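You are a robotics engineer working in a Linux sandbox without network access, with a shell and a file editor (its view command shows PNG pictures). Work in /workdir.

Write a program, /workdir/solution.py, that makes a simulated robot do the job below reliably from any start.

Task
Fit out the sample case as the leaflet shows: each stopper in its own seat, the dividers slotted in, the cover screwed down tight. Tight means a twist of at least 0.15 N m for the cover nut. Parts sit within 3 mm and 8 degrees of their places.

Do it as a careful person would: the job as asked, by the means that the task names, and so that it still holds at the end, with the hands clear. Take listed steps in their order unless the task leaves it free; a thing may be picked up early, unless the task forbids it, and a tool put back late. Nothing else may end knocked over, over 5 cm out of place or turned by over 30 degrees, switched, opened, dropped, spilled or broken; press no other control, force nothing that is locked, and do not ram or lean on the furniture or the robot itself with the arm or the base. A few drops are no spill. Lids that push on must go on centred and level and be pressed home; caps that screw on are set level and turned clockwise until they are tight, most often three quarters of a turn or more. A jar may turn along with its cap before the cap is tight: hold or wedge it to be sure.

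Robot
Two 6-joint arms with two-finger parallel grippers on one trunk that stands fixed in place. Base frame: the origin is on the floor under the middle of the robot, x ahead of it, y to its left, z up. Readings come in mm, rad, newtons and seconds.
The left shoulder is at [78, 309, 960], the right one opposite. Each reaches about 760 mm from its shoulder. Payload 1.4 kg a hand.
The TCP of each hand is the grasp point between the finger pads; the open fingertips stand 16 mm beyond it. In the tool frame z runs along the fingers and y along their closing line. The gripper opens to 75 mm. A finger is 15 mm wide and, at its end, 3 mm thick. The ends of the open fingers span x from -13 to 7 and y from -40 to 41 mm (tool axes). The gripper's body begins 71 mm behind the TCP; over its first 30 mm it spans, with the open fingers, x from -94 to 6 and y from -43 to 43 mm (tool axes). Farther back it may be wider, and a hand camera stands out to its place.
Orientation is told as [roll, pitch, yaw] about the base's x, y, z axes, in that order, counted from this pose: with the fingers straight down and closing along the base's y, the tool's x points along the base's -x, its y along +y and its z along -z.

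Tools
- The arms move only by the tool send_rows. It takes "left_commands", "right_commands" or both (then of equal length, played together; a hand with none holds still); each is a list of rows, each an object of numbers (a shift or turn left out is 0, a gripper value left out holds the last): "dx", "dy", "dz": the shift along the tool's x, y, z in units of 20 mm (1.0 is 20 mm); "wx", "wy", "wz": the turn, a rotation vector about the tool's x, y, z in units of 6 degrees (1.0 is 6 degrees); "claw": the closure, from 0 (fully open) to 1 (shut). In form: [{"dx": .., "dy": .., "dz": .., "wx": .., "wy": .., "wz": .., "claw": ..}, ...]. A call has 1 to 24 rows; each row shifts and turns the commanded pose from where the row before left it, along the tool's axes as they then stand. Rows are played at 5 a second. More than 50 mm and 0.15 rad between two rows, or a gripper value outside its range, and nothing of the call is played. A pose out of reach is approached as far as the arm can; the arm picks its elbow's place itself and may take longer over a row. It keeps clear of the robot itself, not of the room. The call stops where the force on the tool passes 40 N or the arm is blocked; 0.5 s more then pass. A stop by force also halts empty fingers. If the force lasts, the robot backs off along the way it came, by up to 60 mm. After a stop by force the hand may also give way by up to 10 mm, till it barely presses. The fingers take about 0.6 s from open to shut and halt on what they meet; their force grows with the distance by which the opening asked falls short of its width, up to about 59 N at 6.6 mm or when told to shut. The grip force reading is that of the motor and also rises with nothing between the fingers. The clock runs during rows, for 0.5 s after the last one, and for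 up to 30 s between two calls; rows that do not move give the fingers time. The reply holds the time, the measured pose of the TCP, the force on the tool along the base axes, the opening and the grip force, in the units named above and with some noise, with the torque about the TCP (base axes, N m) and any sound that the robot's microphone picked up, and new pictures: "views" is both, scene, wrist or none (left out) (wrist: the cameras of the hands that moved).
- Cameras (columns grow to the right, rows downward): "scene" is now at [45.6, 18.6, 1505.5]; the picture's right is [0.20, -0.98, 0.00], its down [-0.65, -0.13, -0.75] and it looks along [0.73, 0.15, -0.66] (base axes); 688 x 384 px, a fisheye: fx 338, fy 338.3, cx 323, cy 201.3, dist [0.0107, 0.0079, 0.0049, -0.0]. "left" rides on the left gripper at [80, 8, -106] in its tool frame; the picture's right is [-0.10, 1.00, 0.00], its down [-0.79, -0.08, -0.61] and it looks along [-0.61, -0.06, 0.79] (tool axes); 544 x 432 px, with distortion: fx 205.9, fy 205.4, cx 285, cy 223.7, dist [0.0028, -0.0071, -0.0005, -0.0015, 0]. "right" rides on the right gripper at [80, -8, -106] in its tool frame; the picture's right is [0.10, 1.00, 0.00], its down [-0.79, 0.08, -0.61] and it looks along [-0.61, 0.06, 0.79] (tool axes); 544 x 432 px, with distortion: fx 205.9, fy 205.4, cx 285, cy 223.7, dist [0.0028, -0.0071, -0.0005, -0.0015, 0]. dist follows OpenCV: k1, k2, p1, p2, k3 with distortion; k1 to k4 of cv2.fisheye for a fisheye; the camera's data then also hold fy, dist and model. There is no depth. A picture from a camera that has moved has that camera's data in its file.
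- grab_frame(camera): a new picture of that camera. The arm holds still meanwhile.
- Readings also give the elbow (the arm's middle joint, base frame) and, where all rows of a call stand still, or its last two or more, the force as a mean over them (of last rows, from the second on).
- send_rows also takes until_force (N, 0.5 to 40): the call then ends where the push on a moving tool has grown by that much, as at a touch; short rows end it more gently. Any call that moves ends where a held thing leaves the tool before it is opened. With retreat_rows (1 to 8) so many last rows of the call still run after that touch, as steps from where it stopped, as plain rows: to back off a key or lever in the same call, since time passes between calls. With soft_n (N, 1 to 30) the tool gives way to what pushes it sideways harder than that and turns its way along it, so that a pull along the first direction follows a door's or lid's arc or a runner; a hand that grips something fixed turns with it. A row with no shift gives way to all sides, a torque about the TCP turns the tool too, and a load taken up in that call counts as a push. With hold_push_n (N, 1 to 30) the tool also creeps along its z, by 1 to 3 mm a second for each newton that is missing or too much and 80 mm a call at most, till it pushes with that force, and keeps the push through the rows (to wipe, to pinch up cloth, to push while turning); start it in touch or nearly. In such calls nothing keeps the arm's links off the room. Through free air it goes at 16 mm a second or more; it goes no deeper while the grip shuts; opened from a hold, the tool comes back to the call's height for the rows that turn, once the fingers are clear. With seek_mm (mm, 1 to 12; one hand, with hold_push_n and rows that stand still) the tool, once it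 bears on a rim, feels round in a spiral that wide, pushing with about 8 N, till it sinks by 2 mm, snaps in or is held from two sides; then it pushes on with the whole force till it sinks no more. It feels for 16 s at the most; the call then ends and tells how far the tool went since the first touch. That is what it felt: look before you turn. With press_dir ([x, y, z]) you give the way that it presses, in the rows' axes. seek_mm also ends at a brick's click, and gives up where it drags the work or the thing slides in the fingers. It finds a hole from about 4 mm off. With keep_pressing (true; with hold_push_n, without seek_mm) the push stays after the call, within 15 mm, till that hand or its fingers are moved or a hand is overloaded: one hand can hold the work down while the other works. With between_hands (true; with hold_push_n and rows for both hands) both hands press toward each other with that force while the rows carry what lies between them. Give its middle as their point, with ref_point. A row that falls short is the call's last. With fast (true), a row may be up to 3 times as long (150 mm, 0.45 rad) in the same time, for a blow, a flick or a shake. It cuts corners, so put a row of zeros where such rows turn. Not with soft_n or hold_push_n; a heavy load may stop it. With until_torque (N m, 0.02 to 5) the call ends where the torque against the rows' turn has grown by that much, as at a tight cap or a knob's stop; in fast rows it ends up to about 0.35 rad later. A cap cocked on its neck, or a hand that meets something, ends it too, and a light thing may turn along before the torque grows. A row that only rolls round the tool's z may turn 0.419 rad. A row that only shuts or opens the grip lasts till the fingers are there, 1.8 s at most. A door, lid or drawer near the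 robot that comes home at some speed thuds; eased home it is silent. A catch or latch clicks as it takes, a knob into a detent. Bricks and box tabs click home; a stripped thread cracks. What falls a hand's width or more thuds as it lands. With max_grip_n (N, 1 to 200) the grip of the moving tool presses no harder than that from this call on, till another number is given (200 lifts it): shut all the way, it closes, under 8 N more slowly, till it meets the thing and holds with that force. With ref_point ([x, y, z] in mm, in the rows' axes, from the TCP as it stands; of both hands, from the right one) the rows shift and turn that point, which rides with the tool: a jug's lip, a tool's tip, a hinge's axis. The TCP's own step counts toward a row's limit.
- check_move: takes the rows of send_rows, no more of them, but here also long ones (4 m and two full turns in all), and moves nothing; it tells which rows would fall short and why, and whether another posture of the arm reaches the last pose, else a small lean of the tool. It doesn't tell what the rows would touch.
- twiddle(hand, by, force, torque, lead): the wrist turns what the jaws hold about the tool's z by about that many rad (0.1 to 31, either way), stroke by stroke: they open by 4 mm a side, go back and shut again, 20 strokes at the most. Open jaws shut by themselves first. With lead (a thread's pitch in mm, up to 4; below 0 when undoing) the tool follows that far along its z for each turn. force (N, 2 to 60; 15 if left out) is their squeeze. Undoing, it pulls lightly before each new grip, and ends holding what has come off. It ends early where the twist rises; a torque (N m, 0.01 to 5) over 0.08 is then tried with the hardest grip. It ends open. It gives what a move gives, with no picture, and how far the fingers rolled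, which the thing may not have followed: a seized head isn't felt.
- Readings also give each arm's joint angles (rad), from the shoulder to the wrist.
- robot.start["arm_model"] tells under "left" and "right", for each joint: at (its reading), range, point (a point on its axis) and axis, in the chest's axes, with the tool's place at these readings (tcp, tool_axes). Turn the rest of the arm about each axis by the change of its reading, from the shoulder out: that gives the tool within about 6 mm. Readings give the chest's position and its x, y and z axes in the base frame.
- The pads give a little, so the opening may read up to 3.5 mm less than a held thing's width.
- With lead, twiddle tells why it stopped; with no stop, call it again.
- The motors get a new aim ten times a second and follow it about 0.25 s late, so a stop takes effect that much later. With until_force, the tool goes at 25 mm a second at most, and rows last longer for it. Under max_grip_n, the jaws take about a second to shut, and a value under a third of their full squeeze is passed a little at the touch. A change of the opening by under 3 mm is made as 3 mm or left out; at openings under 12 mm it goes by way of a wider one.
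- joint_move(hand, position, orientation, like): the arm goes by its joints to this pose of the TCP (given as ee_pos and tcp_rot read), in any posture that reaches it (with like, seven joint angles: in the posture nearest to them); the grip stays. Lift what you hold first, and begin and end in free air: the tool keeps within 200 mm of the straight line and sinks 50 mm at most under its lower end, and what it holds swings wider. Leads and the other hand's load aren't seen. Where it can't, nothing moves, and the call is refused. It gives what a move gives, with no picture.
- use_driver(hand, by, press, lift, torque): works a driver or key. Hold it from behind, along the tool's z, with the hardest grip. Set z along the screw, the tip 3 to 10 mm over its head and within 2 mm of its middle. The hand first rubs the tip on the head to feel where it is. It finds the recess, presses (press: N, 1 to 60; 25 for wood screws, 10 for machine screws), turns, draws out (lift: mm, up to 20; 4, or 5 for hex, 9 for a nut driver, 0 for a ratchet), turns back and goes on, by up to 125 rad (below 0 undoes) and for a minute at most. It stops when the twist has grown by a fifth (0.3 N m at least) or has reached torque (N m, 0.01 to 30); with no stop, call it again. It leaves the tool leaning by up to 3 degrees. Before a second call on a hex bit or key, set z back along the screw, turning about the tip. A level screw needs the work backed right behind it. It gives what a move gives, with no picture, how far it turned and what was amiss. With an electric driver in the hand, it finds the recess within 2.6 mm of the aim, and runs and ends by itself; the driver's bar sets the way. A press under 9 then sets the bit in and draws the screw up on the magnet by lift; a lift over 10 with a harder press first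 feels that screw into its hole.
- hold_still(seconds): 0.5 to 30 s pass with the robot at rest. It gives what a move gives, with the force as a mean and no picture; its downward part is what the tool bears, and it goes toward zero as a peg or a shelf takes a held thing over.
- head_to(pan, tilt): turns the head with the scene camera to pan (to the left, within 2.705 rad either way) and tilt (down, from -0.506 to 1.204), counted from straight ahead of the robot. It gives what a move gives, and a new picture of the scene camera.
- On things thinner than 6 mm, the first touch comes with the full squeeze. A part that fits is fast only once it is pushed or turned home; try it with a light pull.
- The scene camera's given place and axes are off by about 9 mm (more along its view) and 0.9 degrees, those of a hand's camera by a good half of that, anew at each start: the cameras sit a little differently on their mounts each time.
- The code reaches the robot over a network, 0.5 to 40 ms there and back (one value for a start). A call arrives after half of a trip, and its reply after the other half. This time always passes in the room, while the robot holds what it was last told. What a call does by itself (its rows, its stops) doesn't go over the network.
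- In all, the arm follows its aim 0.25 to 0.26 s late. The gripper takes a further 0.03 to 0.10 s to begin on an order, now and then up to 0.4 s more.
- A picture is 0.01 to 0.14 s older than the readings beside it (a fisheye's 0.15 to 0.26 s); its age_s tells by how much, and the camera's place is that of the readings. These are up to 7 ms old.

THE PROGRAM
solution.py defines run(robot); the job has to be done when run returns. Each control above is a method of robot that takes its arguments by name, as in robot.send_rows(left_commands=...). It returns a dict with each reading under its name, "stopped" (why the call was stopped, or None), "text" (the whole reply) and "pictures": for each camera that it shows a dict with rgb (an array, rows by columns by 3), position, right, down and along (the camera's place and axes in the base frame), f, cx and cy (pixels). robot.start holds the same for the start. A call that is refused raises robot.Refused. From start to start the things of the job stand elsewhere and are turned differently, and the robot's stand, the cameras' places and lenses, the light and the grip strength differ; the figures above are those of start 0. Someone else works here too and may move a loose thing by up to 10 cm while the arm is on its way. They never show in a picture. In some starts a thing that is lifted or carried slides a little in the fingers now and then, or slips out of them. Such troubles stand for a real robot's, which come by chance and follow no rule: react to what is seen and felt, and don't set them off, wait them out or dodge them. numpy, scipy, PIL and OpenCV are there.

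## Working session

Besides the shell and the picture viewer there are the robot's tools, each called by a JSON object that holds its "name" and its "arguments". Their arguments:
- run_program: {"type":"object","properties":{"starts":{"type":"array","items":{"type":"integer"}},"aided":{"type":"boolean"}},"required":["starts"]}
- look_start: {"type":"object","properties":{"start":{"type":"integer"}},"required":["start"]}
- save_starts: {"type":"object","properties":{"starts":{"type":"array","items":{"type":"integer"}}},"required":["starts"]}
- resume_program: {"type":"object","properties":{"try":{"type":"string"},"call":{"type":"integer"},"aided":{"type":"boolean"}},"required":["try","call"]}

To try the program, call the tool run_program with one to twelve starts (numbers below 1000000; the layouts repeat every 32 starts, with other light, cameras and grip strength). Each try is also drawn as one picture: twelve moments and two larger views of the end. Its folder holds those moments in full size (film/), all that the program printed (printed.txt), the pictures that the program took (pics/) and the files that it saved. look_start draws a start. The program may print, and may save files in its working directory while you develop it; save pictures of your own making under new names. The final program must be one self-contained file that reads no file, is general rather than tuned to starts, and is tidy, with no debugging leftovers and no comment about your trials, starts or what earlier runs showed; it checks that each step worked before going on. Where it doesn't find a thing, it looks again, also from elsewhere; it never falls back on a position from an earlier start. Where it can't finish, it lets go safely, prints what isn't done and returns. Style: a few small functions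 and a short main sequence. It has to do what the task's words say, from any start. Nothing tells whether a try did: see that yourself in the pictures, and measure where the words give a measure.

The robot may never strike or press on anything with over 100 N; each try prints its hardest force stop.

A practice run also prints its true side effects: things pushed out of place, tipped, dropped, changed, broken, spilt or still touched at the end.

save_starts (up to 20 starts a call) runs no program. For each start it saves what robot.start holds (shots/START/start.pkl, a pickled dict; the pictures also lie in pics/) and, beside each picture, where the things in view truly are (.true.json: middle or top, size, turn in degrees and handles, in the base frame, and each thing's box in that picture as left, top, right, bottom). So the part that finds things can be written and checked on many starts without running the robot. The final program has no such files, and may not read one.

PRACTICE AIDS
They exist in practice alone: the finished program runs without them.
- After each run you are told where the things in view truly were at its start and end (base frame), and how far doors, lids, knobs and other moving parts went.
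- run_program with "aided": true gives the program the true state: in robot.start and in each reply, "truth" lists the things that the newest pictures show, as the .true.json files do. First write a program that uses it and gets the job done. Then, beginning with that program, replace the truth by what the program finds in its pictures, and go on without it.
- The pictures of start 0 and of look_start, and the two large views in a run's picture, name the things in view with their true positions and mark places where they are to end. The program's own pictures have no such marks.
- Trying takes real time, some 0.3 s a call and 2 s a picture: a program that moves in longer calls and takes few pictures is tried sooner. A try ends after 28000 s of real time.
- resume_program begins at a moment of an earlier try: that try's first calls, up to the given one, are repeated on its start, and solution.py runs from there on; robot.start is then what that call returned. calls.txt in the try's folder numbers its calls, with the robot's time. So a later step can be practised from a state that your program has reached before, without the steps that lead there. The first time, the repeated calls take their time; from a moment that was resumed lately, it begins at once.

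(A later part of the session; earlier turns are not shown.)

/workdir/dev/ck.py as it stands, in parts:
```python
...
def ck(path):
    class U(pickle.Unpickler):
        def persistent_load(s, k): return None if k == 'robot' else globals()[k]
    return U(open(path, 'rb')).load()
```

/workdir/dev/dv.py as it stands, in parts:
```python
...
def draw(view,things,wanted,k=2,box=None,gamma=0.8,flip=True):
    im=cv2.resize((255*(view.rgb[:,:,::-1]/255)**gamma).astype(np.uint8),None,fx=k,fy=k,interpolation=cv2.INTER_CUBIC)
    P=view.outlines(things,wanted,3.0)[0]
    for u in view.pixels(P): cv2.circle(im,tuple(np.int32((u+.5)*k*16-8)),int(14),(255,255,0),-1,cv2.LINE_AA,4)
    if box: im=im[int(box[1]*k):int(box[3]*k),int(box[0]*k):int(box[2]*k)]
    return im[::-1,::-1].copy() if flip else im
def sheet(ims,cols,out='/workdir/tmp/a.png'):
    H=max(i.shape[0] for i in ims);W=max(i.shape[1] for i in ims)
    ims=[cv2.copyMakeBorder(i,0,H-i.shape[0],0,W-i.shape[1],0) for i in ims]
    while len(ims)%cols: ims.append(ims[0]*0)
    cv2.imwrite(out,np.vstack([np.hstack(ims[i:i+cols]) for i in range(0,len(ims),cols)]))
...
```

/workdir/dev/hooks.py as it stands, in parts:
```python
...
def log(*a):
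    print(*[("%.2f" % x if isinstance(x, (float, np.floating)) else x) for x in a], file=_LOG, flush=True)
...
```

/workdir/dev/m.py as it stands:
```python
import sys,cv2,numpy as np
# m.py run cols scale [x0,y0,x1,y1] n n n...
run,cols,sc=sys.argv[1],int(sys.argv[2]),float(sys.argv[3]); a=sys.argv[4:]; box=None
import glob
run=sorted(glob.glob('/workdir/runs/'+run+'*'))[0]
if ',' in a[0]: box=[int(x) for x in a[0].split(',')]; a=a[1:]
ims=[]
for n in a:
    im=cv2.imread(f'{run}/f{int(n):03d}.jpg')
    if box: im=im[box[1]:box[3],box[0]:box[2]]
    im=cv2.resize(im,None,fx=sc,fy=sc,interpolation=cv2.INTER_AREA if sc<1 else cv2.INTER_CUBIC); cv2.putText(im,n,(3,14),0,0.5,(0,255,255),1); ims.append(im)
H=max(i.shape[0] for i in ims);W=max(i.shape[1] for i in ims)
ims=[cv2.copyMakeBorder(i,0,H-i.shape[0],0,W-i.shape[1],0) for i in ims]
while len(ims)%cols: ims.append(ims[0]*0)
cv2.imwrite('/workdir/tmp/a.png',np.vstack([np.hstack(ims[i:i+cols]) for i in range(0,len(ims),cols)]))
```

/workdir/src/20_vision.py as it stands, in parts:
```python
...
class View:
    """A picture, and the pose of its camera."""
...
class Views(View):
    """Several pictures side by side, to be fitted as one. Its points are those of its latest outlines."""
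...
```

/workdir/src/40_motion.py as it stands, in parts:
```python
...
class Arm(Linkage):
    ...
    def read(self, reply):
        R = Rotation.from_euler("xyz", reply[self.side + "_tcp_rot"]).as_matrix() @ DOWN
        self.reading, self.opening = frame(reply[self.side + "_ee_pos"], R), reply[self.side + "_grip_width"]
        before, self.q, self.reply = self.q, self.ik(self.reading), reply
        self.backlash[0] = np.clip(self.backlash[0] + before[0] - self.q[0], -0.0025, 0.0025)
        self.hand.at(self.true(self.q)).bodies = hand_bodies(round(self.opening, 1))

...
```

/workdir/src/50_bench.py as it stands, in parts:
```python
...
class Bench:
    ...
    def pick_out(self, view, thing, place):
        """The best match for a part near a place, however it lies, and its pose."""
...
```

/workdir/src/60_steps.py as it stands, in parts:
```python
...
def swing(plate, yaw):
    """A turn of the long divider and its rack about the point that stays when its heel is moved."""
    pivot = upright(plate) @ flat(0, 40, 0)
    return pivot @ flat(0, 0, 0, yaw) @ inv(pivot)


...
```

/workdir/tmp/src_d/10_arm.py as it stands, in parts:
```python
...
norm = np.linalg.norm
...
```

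```bash
cd /workdir; cat > dev/lg4.sh <<'E'
#!/bin/bash
# dev/lg4.sh RUN : divider story
grep -h "^STEP put_divider\|^STEP turn\|DROP\|FOUND\|^ true\|^loose\|^rake\|meeting\|TROUBLE\|^ gripped\|^ down\|^try\|pressed\|^fork\|dragged\|^hook\|CRASH\|^END" runs/$1/log.txt | python -c "
import sys,re
o='';on=False
for l in sys.stdin:
    l=l.strip()
    if l.startswith('STEP'): on=True; w=l.split(); o+='\n## %s %s t%s r%s'%(w[1][:6],w[2],w[-5].split('.')[0],w[-1]); continue
    if not on: continue
    if l.startswith('try'): o+=' T'; continue
    if l.startswith('gripped'): l='g'+l.split()[1][:-1]
    else: l=re.sub(r'(?<![\d.])(-?\d\d+)\.\d*',r'\1',l)
    l=re.sub(r'\s+',' ',l).replace('[ ','[').replace('TROUBLE','!').replace(' divider','').replace('the ','')
    o+=' | '+l[:${W:-70}]
print(o)"
E
chmod +x dev/lg4.sh; for s in 39 59; do dev/lg4.sh 044_start$s | cut -c1-1700; done
```

```text
## put_di long t680 r737 | hook right 76 [0.34 0.73 -0.59] 42 [-62 15 0. ] | hook right 12 [0.15 0.57 -0.81] 30 [-15 7.66 0. ] | g3.1 | DROP long [541 51 817 ] | ! dropped on purpose 746 | ! long isn't to be seen 903 | FOUND [549 43 745] 81 77 | true [556 32 742] tilt 90 yaw -104 | FOUND [391 71 760] 0.44 83 | true [400 62 760] tilt 90 yaw -99 | loose left [-0.78 -0.58 -0.24 13 135 25 ] 39 | g36.0 | meeting 0.16 30 -1.00 [15 131 18] | g3.1 | down [0.27 0.62 -0.73] 165 38 | FOUND [559 -11 743] 89 86 | true [565 -25 742] tilt 90 yaw -95 | FOUND [391 71 761] 0.63 81 | true [400 62 760] tilt 90 yaw -99 | FOUND [462 60 767] 5.44 89 | true [469 49 767] tilt 9 yaw -99 | loose left [0.76 -0.65 -0. -15 136 18] 41 | g36.0 | meeting 0.27 30 1.00 [-15 132 18] | g3.1 T
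## turn_b long t1375 r1498
## put_di short t1407 r1521 | fork 32 [762 -297 740 ] 19 | dragged [753 -295 740 ] 76 [-54 -1.07 8. ] | g3.1 | DROP short [503 -10 813] | ! dropped on purpose 1464 | ! short isn't to be seen 1618 | ! short isn't to be seen 1773 | ! short isn't to be seen 1924 | ! short isn't to be seen 2080 | ! short isn't to be seen 2228 | ! short isn't to be seen 2382 | ! short isn't to be seen 2534
## put_di short t2534 r2641 | g3.1 | DROP short [611 -210 825] | ! dropped on purpose 2572 | FOUND [603 -209 759] 5.10 168 | true [605 -221 758] tilt 0 yaw -13 | loose right [-0.08 -0.53 -0.84 0.89 54 40] 5.16 | g3.4 T T T T T T T T | pressed -1.12 | END 2911 real 3339

## put_di long t675 r744 | hook left 63 [-0.28 0.76 -0.59] 42 [-60 -19 0. ] | g3.1 | DROP long [703 -63 784] rack | ! dropped on purpose 726 | FOUND [701 -63 759] 0.20 116 | true [709 -54 758] tilt 0 yaw -63 | loose left [-0. -0.79 -0.62 0. 139 38] 4.05 | g3.4 T T T
## turn_b long t860 r1015
## put_di short t867 r1019 | fork 40 [718 -297 740 ] 0.62 | dragged [708 -286 740 ] 62 [-54 -5.43 8. ] | g3.1 | DROP short [457 58 817] | ! dropped on purpose 922 | FOUND [448 58 802] 3.04 -1.89 | true [455 63 804] tilt 1 yaw -1.00 | loose left [0.04 0.51 -0.86 0.12 -55 16] 5.96 | g3.4 T T T T T T T T | ! short doesn't go into its slots 1256 T T | pressed -5.79
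## put_di short t1350 r1998 | g3.1 | DROP short [564 -147 812] | ! dropped on purpose 1374 | ! short isn't to be seen 1500 | ! short isn't to be seen 1629 | ! short isn't to be seen 1761 | ! short isn't to be seen 1890 | ! short isn't to be seen 2019 | ! short isn't to be seen 2149 | ! short isn't to be seen 2275
## put_di short t2275 r2910 | g3.1 | DROP short [471 -37 813] | ! dropped on purpose 2304 | FOUND [463 -36 769] 179 173 | true [475 -33 766] tilt 0 yaw -6.00 | loose left [0. -0.47 0.88 -0.05 53 -3.73] 4.08 | g3.6 | down [0.17 -0.46 -0.87] 165 102 | FOUND [612 51 746] 103 65 | true [618 58 746] tilt 103 yaw -114 | loose right [-0.61 0.73 0.31 11 -58 4.66] 27 | g0.0 | ! fingers didn't get short 2536 | FOUND [613 51 742] 88 65 | true [618 58 742] tilt 90 yaw -114 | rake left [591 6.43 744] [0. 60 0.] | FOUND [615 94 742] 89 62 | true [620 100 742] tilt 90 yaw -117 | rake left [592 50 744] [15 57 0. ] | FOUND [630 134 743] 90 61 | true [634 140 742] tilt 90 yaw -118 | loose left [-0.81 0.47 -0.34 15 -24 23] 61 | g36.1 | meeting 0.25 30 1.00 [-16 38 18] | g3.1 T | END 2881 real 3546
```

```bash
cd /workdir && for s in 11 13; do dev/lg4.sh 044_start$s | cut -c1-1500; done; python - <<'E'
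import cv2,numpy as np,glob
ims=[]
for s in (39,59,11,13):
    f=sorted(glob.glob(f'/workdir/runs/044_start{s}/film/*'))
    print(len(f),f[-1][-30:],cv2.imread(f[-1]).shape)
E
grep -h "trouble scene" runs/044_start{39,59,11,13}/log.txt | tr -d ' \n' | sed 's/troublescene//g'
```

```text
## put_di long t621 r701 | hook left 101 [-0.55 0.55 -0.63] 42 [-63 -10 0. ] | hook left 31 [-0.17 0.65 -0.74] 42 [-36 -18 0. ] | ! long is being moved 679 | g3.0 | DROP long [517 -2.22 816] | ! dropped on purpose 716 | FOUND [554 12 742] 89 102 | true [554 23 742] tilt 90 yaw -76 | FOUND [393 57 760] 0.30 91 | true [390 66 760] tilt 90 yaw -87 | FOUND [394 -122 760] 3.22 92 | true [399 -114 759] tilt 90 yaw -87 | loose right [0.72 0.68 0.14 -14 -137 16] 45 | g36.0 | meeting 0.27 30 1.00 [13 143 18] | g0.0 | ! fingers didn't get long 907 | down [-0.02 0.69 -0.72] 89 115 | ! right arm was stopped: stopped in row 24 (right hand): held thing le | ! long isn't to be seen 1073 | ! long isn't to be seen 1226 | ! long isn't to be seen 1381 | ! long isn't to be seen 1535
## turn_b long t1535 r1634
## put_di short t1566 r1650 | fork 0 [675 -347 740 ] -28 | ! short isn't where it was 1580 | ! short rack isn't to be seen 1609 | ! short rack isn't to be seen 1638 | ! short rack isn't to be seen 1668 | ! short isn't to be seen 1802 | ! short isn't to be seen 1940 | ! short isn't to be seen 2073 | FOUND [582 -238 765] 93 54 | true [616 -129 766] tilt 0 yaw -6.00 | loose right [0.94 0.35 0.06 -16 -51 17] 40 | g36.1 | meeting 0.13 30 1.00 [12 53 18] | ! right arm can't reach [514 -9. 803] 2230
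## put_di short t2230 r2272 | fork 40 [737 -363 740 ] -0.41 | ! short isn't where it was 2238 | down [-0.01 0.33 -0.94] 90 70 | ! short rack isn't to be seen 2292 | ! short rack isn't to be seen 2326 | ! short rack isn't to be seen 2360 | FOUND [552 -233 768] 88 55 | true [610 -128 773] tilt 8 yaw -8.00 | loose right [0.95 0.3 -0.03 -17 -50 19] 40 | g36.0 | meeting 0.12 30 1.00 [16 50 18] | DROP short [534 -221 878] | ! dropped on purpose 2516 | FOUND [542 -228 766] 87 63 | true [606 -126 767] tilt 7 yaw -7.00 | loose right [-0.94 0.34 -0.04 16 -51 19 ] 40 | g36.1 | meeting 0.09 30 -1.00 [-14 51 18] | g3.0 | ! right arm can't reach [530 -100 918] 2679 | ! left arm can't reach [378 27 806] 2696 | ! left arm can't reach [378 27 806] 2700
## put_di short t2700 r2770 | fork 58 [829 -332 740 ] -1.85 | ! right arm can't reach [717 -290 809] 2706 | ! short rack isn't to be seen 2736 | ! short rack isn't to be seen 2774 | ! short rack isn't to be seen 2810 | ! short isn't to be seen 2935 | ! short isn't to be seen 3064 | ! short isn't to be seen 3194 | ! short isn't to be seen 3317 | END 3317 real 3688

## put_di long t660 r756 | hook right 82 [0.43 0.51 -0.74] 42 [-62 12 0. ] | hook right 18 [0.15 0.57 -0.81] 42 [-23 11 0. ] | g2.9 | DROP long [580 -15 824] | ! dropped on purpose 723 | FOUND [583 -20 759] 0.58 61 | true [591 -20 758] tilt 0 yaw -119 | FOUND [461 -6. 762] 4.36 89 | true [471 -6. 762] tilt 3 yaw -72 | loose right [0.01 0.4 -0.92 -0.11 -132 48] 4.05 | g2.9 T
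## turn_b long t840 r974
## put_di short t856 r987 | fork 12 [732 -300 740 ] -25 | dragged [733 -304 740 ] -70 [-53 -0.85 8. ] | g3.2 | DROP short [478 -31 819] | ! dropped on purpose 915 | FOUND [469 -49 789] 88 4.54 | true [479 -48 788] tilt 90 yaw -176 | loose left [0.85 0.52 -0.03 -15 -54 19] 40 | g36.0 | meeting 0.15 30 -1.00 [12 56 18] | g3.2 | down [0.21 0.65 -0.73] 165 38 | FOUND [572 -91 745] 93 100 | true [581 -91 742] tilt 90 yaw 100 | loose right [0.69 0.7 0.19 -13 -57 15 ] 45 | g36.0 | meeting 0.21 30 1.00 [15 64 19] | g3.2 T
## put_di short t1162 r1380 | g3.2 | DROP short [472 -62 820] | ! dropped on purpose 1193 | FOUND [467 -62 805] 0.89 4.11 | true [477 -60 804] tilt 1 yaw -176 | loose left [0.01 0.58 -0.82 0.03 -55 15 ] 4.57 | g3.2 T T T T T | ! case isn't where it was 1375 T T T T T T T T | ! short doesn't go into its slots 1624 T T T T T T T T | ! short doesn't go into its slots 1879 T T T T | pressed -5.22 | END 2035 real 3450
12 /044_start39/film/11_2911s.png (400, 640, 3)
12 /044_start59/film/11_2881s.png (400, 640, 3)
12 /044_start11/film/11_3320s.png (400, 640, 3)
12 /044_start13/film/11_2036s.png (400, 640, 3)
[246][391][696][834][977][1116][1258][1397][1540][1680][1690][243][347][507][549][620][686][757][823][893][967][1034][1045][1164][277][305][434][440][536][636][742][837][852][868][884][900][1018][1110][1193][1291][1304][1323][1339][1355][1477][1618][1622][1626][1629][1645][1661][1677][1696][1716][1735][1754][246][362][458][587][699][817]
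```

```bash
cd /workdir && python - <<'E'
import cv2,numpy as np
L=[(39,246),(39,696),(59,549),(59,620),(11,434),(11,440)]
ims=[]
for s,n in L:
    im=cv2.imread(f'runs/044_start{s}/f{n:03d}.jpg')[90:330,170:530]; im=cv2.resize(im,None,fx=1.7,fy=1.7,interpolation=cv2.INTER_CUBIC); cv2.putText(im,f'{s}:{n}',(3,14),0,0.5,(0,255,255),1); ims.append(im)
cv2.imwrite('tmp/a.png',np.vstack([np.hstack(ims[i:i+2]) for i in (0,2,4)]))
E
```

```text
(no output)
```

View /workdir/tmp/a.png

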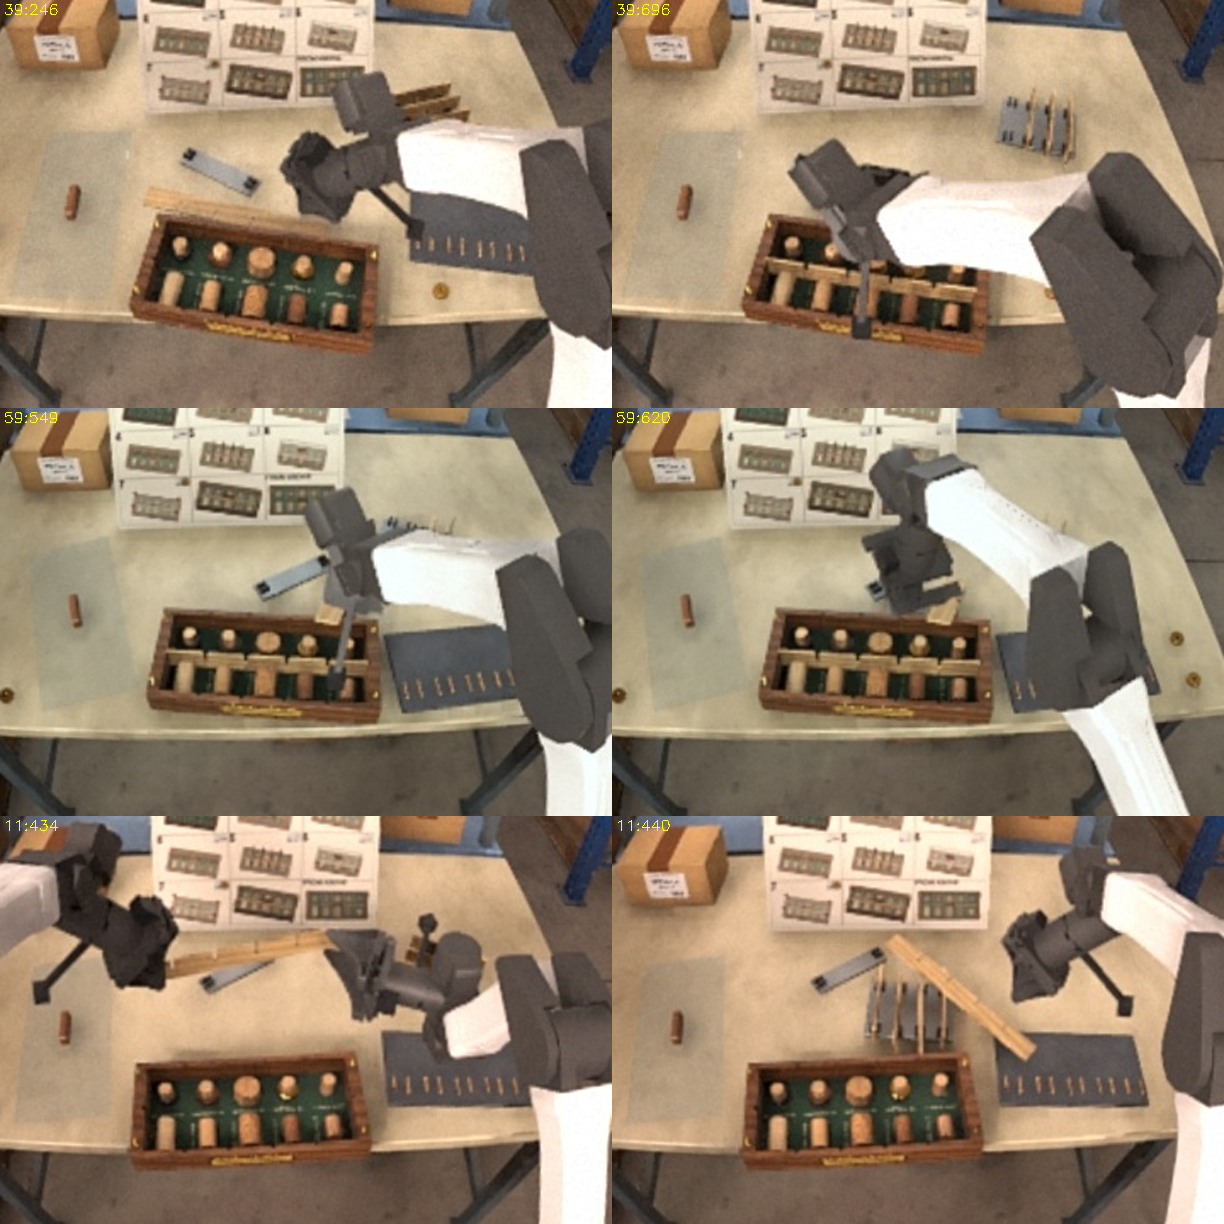

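```bash
cd /workdir && awk '/^loose right/{f=1} f' runs/044_start11/log.txt | grep " fit \|gripped\|meeting" | head -18 | tr -s ' ' | tr '\n' ' ' | sed 's/fit //g; s/long divid/P/g'; cat dev/ck.py; python dev/m.py 044_start11 3 0.42 422 425 428 430 431 433
```

```text
 [422] P 0.88 n=86  [423] P 0.59 n=52  [424] P 0.80 n=74  gripped 36.00 [-0.79 -1.7 -0.26]  [425] P 0.33 n=51  [426] P 0.45 n=52  [427] P 0.50 n=47  meeting 0.27 30.00 1.00 [ 13.55 143.37 18.78]  [428] P 0.43 n=53  [429] P 0.47 n=51  [430] P 0.43 n=54  [431] P 0.05 n=72  [432] P 0.04 n=61  [433] P 0.06 n=62  gripped 0.00 [0.05 0.25 0.14]  [437] P 0.21 n=46  [438] P 0.27 n=50  [439] P 0.49 n=46 exec(open('/workdir/dev/dv.py').read())
def ck(path):
    class U(pickle.Unpickler):
        def persistent_load(s, k): return None if k == 'robot' else globals()[k]
    return U(open(path, 'rb')).load()
```

View /workdir/tmp/a.png

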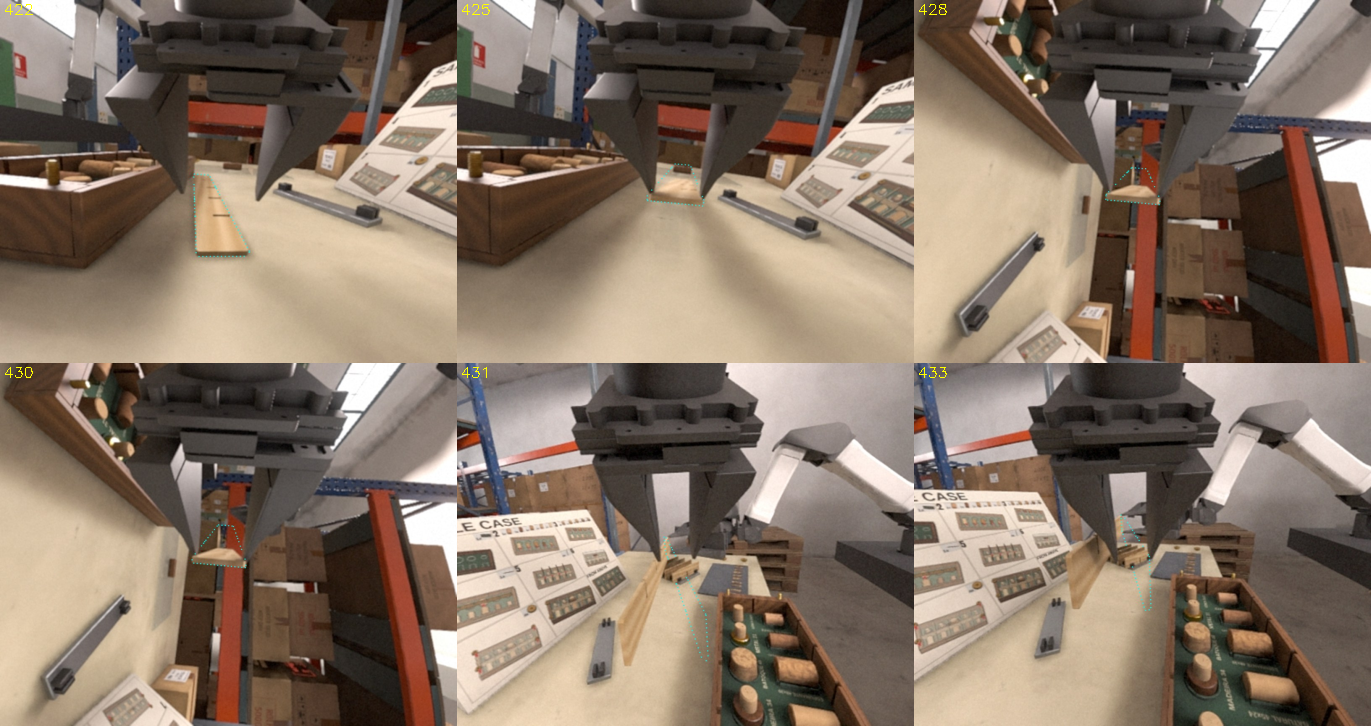

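```bash
cd /workdir && cat > dev/b4.py <<'E'
exec(open('/workdir/dev/ck.py').read())
import os
def cases(pat='044'):
    for f in sorted(glob.glob(f'/workdir/runs/{pat}*/pk*.ck'),key=lambda f:(os.path.dirname(f),int(f.split('pk')[1][:-3]))):
        b=ck(f); data,poses,thing,place,truth=b.pk
        yield f.split('runs/')[1][:-3],b,Views([View(d,p) for d,p in zip(data,poses)]),thing,place,truth
def one(name):
    b=ck(f'/workdir/runs/{name}.ck'); data,poses,thing,place,truth=b.pk
    return b,Views([View(d,p) for d,p in zip(data,poses)]),thing,place,truth
def true_of(b,thing,truth):
    T=[x for x in truth if x['name']==thing.name and all(norm(np.array(x['centre'])-t.centre)>22 for t in b.dividers if t is not thing and t.name==thing.name)]
    return T[0] if T else None
if __name__=='__main__':
    for name,b,v,t,place,truth in cases():
        if t in b.dividers and 'start11' not in name:
            x=true_of(b,t,truth); print(name[9:],place[:2].round(),x and int(norm(np.array(x['centre'])[:2]-place[:2])),end='; ')
E
python dev/b4.py | tr -s ' ' | sed 's/\. /,/g; s/\.\]/]/g; s/\[ /[/g' | cut -c1-2600; echo; grep -h hints runs/044_start39/log.txt | sed -n '1p;8p' | tr -s ' '; grep -h hints runs/044_start59/log.txt | sed -n '3p' | tr -s ' '
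```

```text
13/pk250 [595,0] 20; 13/pk366 [485,-45] 6; 13/pk397 [555,-90] 26; 13/pk462 [500,-65] 23; 39/pk250 [535,40] 22; 39/pk277 [537,53] 28; 39/pk305 [540,65] 36; 39/pk333 [535,15] 27; 39/pk362 [530,-10] 49; 39/pk395 [535,40] 22; 39/pk422 [537,53] 28; 39/pk450 [540,65] 36; 39/pk478 [535,15] 27; 39/pk507 [535,-10] 46; 39/pk563 [540,-10] 29; 39/pk583 [557,-12] 14; 39/pk700 [505,15] 45; 39/pk729 [503,-12] 38; 39/pk757 [530,10] 24; 39/pk784 [555,0] 17; 39/pk812 [505,-10] 37; 39/pk838 [520,15] 34; 39/pk867 [503,-12] 38; 39/pk893 [545,5] 16; 39/pk922 [495,10] 51; 39/pk948 [500,35] 62; 39/pk981 [520,15] 34; 39/pk1010 [503,-12] 38; 39/pk1033 [545,5] 16; 39/pk1062 [495,25] 59; 39/pk1091 [505,-5] 37; 39/pk1120 [530,10] 24; 39/pk1148 [503,-12] 38; 39/pk1174 [505,15] 45; 39/pk1203 [555,0] 17; 39/pk1232 [505,-10] 37; 39/pk1262 [520,15] 34; 39/pk1290 [503,-12] 38; 39/pk1313 [545,5] 16; 39/pk1342 [495,10] 51; 39/pk1368 [500,35] 62; 39/pk1401 [530,10] 24; 39/pk1429 [503,-12] 38; 39/pk1453 [505,15] 45; 39/pk1482 [555,0] 17; 39/pk1511 [485,30] 70; 39/pk1544 [520,15] 34; 39/pk1572 [503,-12] 38; 39/pk1594 [545,5] 16; 39/pk1623 [500,30] 58; 39/pk1652 [495,5] 49; 39/pk1694 [600,-210] 12; 59/pk247 [705,-60] 7; 59/pk351 [445,170] 107; 59/pk356 [459,59] 5; 59/pk553 [575,-115] 18; 59/pk568 [563,-149] 43; 59/pk587 [550,-105] 44; 59/pk603 [595,-130] 12; 59/pk610 [560,-60] 66; 59/pk624 [560,-110] 33; 59/pk639 [563,-149] 43; 59/pk657 [585,-125] 10; 59/pk668 [540,-95] 57; 59/pk677 [605,-140] 25; 59/pk690 [575,-115] 18; 59/pk712 [563,-149] 43; 59/pk726 [550,-105] 44; 59/pk741 [595,-130] 12; 59/pk748 [560,-60] 66; 59/pk761 [575,-115] 18; 59/pk779 [563,-149] 43; 59/pk793 [550,-105] 44; 59/pk806 [595,-130] 12; 59/pk813 [560,-60] 66; 59/pk827 [575,-115] 18; 59/pk847 [563,-149] 43; 59/pk866 [550,-105]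 44; 59/pk878 [595,-130] 12; 59/pk884 [560,-60] 66; 59/pk897 [575,-115] 18; 59/pk918 [563,-149] 43; 59/pk935 [550,-105] 44; 59/pk950 [595,-130] 12; 59/pk957 [560,-60] 66; 59/pk971 [560,-110] 33; 59/pk987 [563,-149] 43; 59/pk1005 [585,-125] 10; 59/pk1016 [540,-95] 57; 59/pk1025 [605,-140] 25; 59/pk1049 [472,-37] 4; 59/pk1091 [600,50] 19; 59/pk1120 [630,53] 12; 59/pk1149 [585,30] 43; 59/pk1168 [605,50] 15; 59/pk1193 [628,44] 17; 59/pk1220 [585,35] 40; 59/pk1249 [605,95] 15; 59/pk1276 [620,130] 17; 59/pk1298 [647,144] 13; 59/pk1321 [625,155] 17; 

 hints [ 0.39 535. 40. ] [ 0.31 540. 65. ] [ 0.3 535. 15. ] [ 0.21 530. -10. ]
 hints [ 0.21 520. 15. ] [ 0.17 545. 5. ] [ 0.14 495. 10. ] [ 0.09 500. 35. ]
 hints [ 0.17 575. -115. ] [ 0.14 550. -105. ] [ 0.12 595. -130. ] [ 0.05 560. -60. ]
```

```bash
cd /workdir && cat > tmp/t4.py <<'E'
__name__='x'; exec(open('/workdir/dev/b4.py').read())
ims=[]
def log(*a):
    if 'gain' in a[0]: print(*[np.round(x,2) if not isinstance(x,str) else x for x in a])
for n in ('044_start39/pk250','044_start39/pk784','044_start59/pk553'):
    b,v,t,place,truth=one(n); print(n,true_of(b,t,truth))
    s,p=b.pick_out(v,t,place); print('->',s)
    ims+=[draw(w,b.things,[t],1,(60,60,500,400)) for w in v.parts]
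sheet(ims,3)
E
python tmp/t4.py | cut -c1-170
```

```text
044_start39/pk250 {'name': 'long divider', 'centre': [556.0, 32.0, 742.0], 'size': [303.0, 4.0, 37.0], 'yaw': -104.0, 'tilt': 90, 'foot_top_z': [740.0, 744.0]}
-> 0
044_start39/pk784 {'name': 'short divider', 'centre': [542.0, -11.0, 771.0], 'size': [143.0, 4.0, 37.0], 'yaw': -16.0, 'tilt': 93, 'foot_top_z': [740.0, 802.0]}
-> 0
044_start59/pk553 {'name': 'short divider', 'centre': [593.0, -118.0, 769.0], 'size': [143.0, 4.0, 37.0], 'yaw': -21.0, 'tilt': 95, 'foot_top_z': [740.0, 798.0]}
-> 0
```

View /workdir/tmp/a.png

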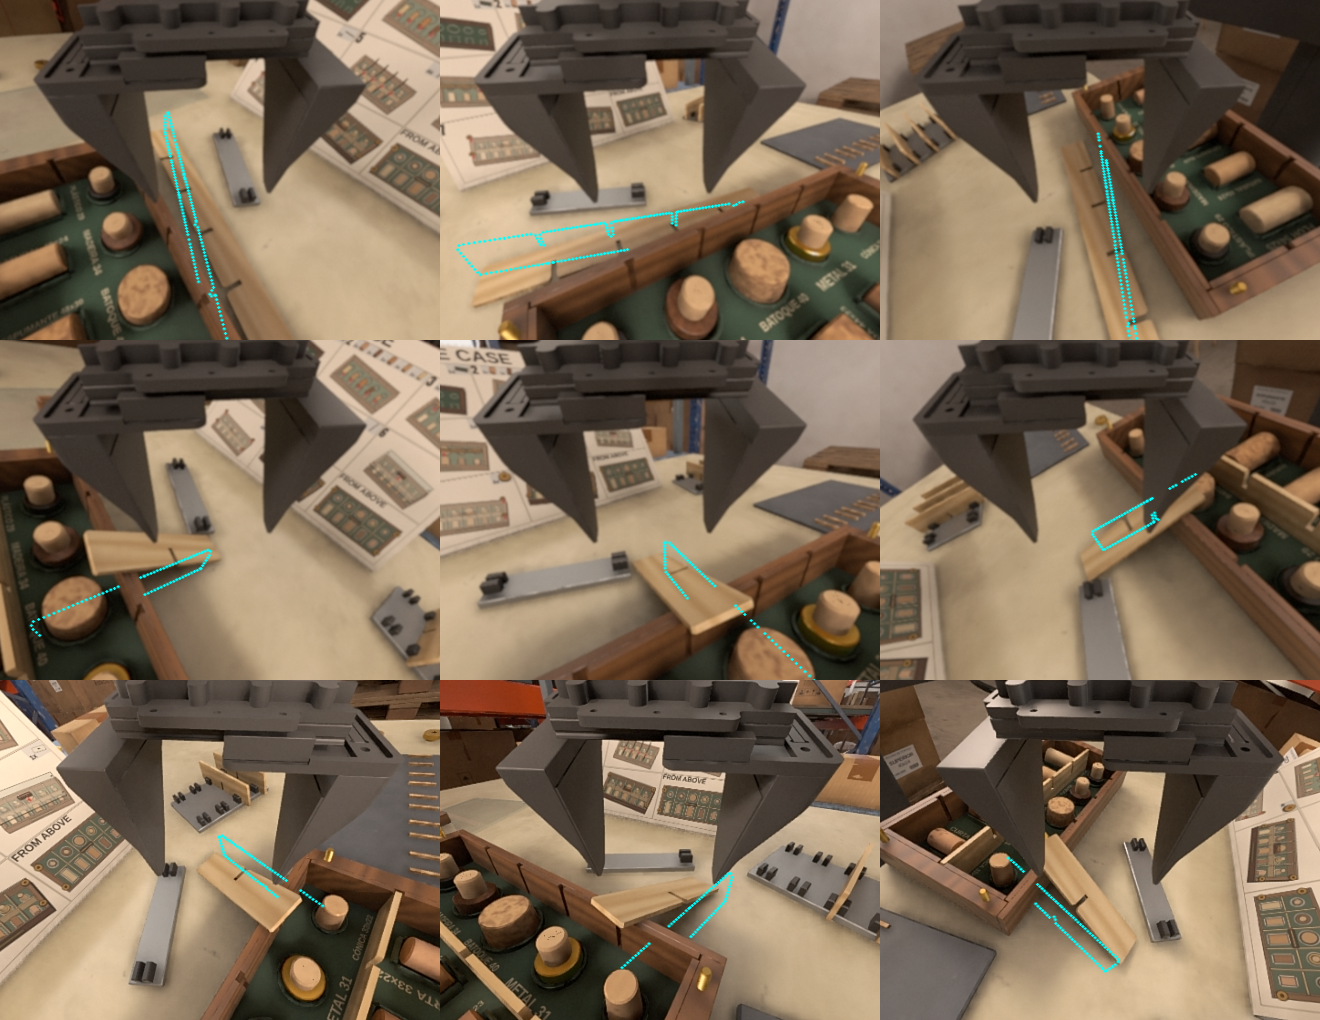

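```bash
cd /workdir && wc -l src/* && cat src/10_arm.py
```

```text
   118 src/10_arm.py
   366 src/20_vision.py
   147 src/30_models.py
   199 src/40_motion.py
   305 src/50_bench.py
   890 src/60_steps.py
  2025 total
from contextlib import suppress
from functools import cache
from itertools import accumulate, product, takewhile

import cv2
import numpy as np
from scipy.ndimage import gaussian_filter1d
from scipy.optimize import least_squares
from scipy.spatial import ConvexHull
from scipy.spatial.transform import Rotation

TABLE = 740.0
DOWN = np.diag([-1.0, 1.0, -1.0])
UP = np.array([0.0, 0, 1])


class Trouble(Exception):
    """A step that could not be done."""


def frame(p=(0, 0, 0), R=np.eye(3)):
    T = np.eye(4)
    T[:3, :3], T[:3, 3] = R, p
    return T


def turn(v):
    return cv2.Rodrigues(np.asarray(v, float))[0]


def angle(R):
    return Rotation.from_matrix(R[:3, :3]).as_rotvec()


def flat(x, y, z, yaw=0.0):
    return frame((x, y, z), turn((0, 0, np.radians(yaw))))


def turns(yaws):
    return [flat(0, 0, 0, yaw) for yaw in yaws]


def heading(v):
    return np.degrees(np.arctan2(v[1], v[0]))


def put(T, points):
    return np.asarray(points, float) @ T[:3, :3].T + T[:3, 3]


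def moved(T, shift):
    return frame(T[:3, 3] + shift, T[:3, :3])


def tool(p, azimuth, lean, roll=0.0):
    """The hand at p, its fingers leaning from straight down toward the azimuth."""
    R = turn((0, 0, np.radians(azimuth))) @ turn((0, -np.radians(lean), 0)) @ DOWN
    return frame(p, R @ turn((0, 0, -np.radians(roll))))


def tips_at(p, azimuth, lean):
    """The hand with the lower edge of its fingertips level with p, and their middle over it."""
    return tool(p + 5.5 * abs(np.sin(np.radians(lean))) * UP, azimuth, lean) @ frame((0, 0, -16))


def between(A, B, s):
    return frame(A[:3, 3] + s * (B[:3, 3] - A[:3, 3]), A[:3, :3] @ turn(s * angle(A[:3, :3].T @ B[:3, :3])))


inv = np.linalg.inv
norm = np.linalg.norm


# ---------------------------------------------------------------- the arms' geometry

UPPER, FORE, CROOK, WRIST, TOOL = 264.0, np.hypot(60, 245), np.arctan2(60, 245), 74.0, np.array([44, 0, 166.2])
LOW, HIGH = np.array([-2.5, -1.5, 0.45, -1.5, 0.07, -2.02]), np.array([2.5, 2.0, 3.0, 1.5, 3.07, 2.02])


class Linkage:
    """The geometry of one arm. The left one is the right one's mirror image."""

    def __init__(self, side):
        self.side, self.sign = side, 1 if side == "right" else -1
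        self.base = np.array([60, -300 * self.sign, 960.0])

    def links(self, q):
        s = self.sign
        steps = [(self.base, (0, 0, s * q[0])), ((20, 0, 0), (0, q[1], 0)), ((0, 0, UPPER), (0, q[2], 0)),
                 ((-60, 0, 245), (0, q[3], 0)), ((0, 0, WRIST), (s * (q[4] - np.pi / 2), 0, 0)),
                 ((0, 0, 0), (0, 0, s * q[5])), (TOOL, (0, 0, 0))]
        return list(accumulate((frame(p, turn(v)) for p, v in steps), np.matmul))

    def fk(self, q):
        return self.links(q)[-1]

    def jacobian(self, q, point=None):
        *links, tcp = self.links(q)
        axes = [T[:3, k] * s for T, k, s in zip(links, (2, 1, 1, 1, 0, 2), (self.sign, 1, 1, 1, self.sign, self.sign))]
        arms = (tcp[:3, 3] if point is None else point) - np.array(links)[:, :3, 3]
        return np.vstack([np.cross(axes, arms).T, np.transpose(axes)])

    def ik(self, T):
        """Joint angles for a pose; too far a pose gives an elbow angle below its limit."""
        x, y, z = T[:3, 3] - T[:3, :3] @ TOOL - self.base
        swing = np.arctan2(y, x)
        R = turn((0, 0, -swing)) @ T[:3, :3]
        pitch, wag, roll = np.arctan2(R[0, 2], R[2, 2]) % (2 * np.pi), -np.arcsin(R[1, 2]), np.arctan2(R[1, 0], R[1, 1])
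        r, z = np.hypot(x, y) - 20 - WRIST * np.sin(pitch), z - WRIST * np.cos(pitch)
        bend = np.arccos(np.clip((r * r + z * z - UPPER ** 2 - FORE ** 2) / (2 * UPPER * FORE), -1, 1))
        lift = np.arctan2(r, z) - np.arctan2(FORE * np.sin(bend), UPPER + FORE * np.cos(bend))
        elbow = bend + CROOK
        return np.array([self.sign * swing, lift, elbow, pitch - lift - elbow, self.sign * wag + np.pi / 2, self.sign * roll])

    @staticmethod
    def slack(q):
        """How far the joints stay from their limits, in rad."""
        return min((q - LOW).min(), (HIGH - q).min())
```

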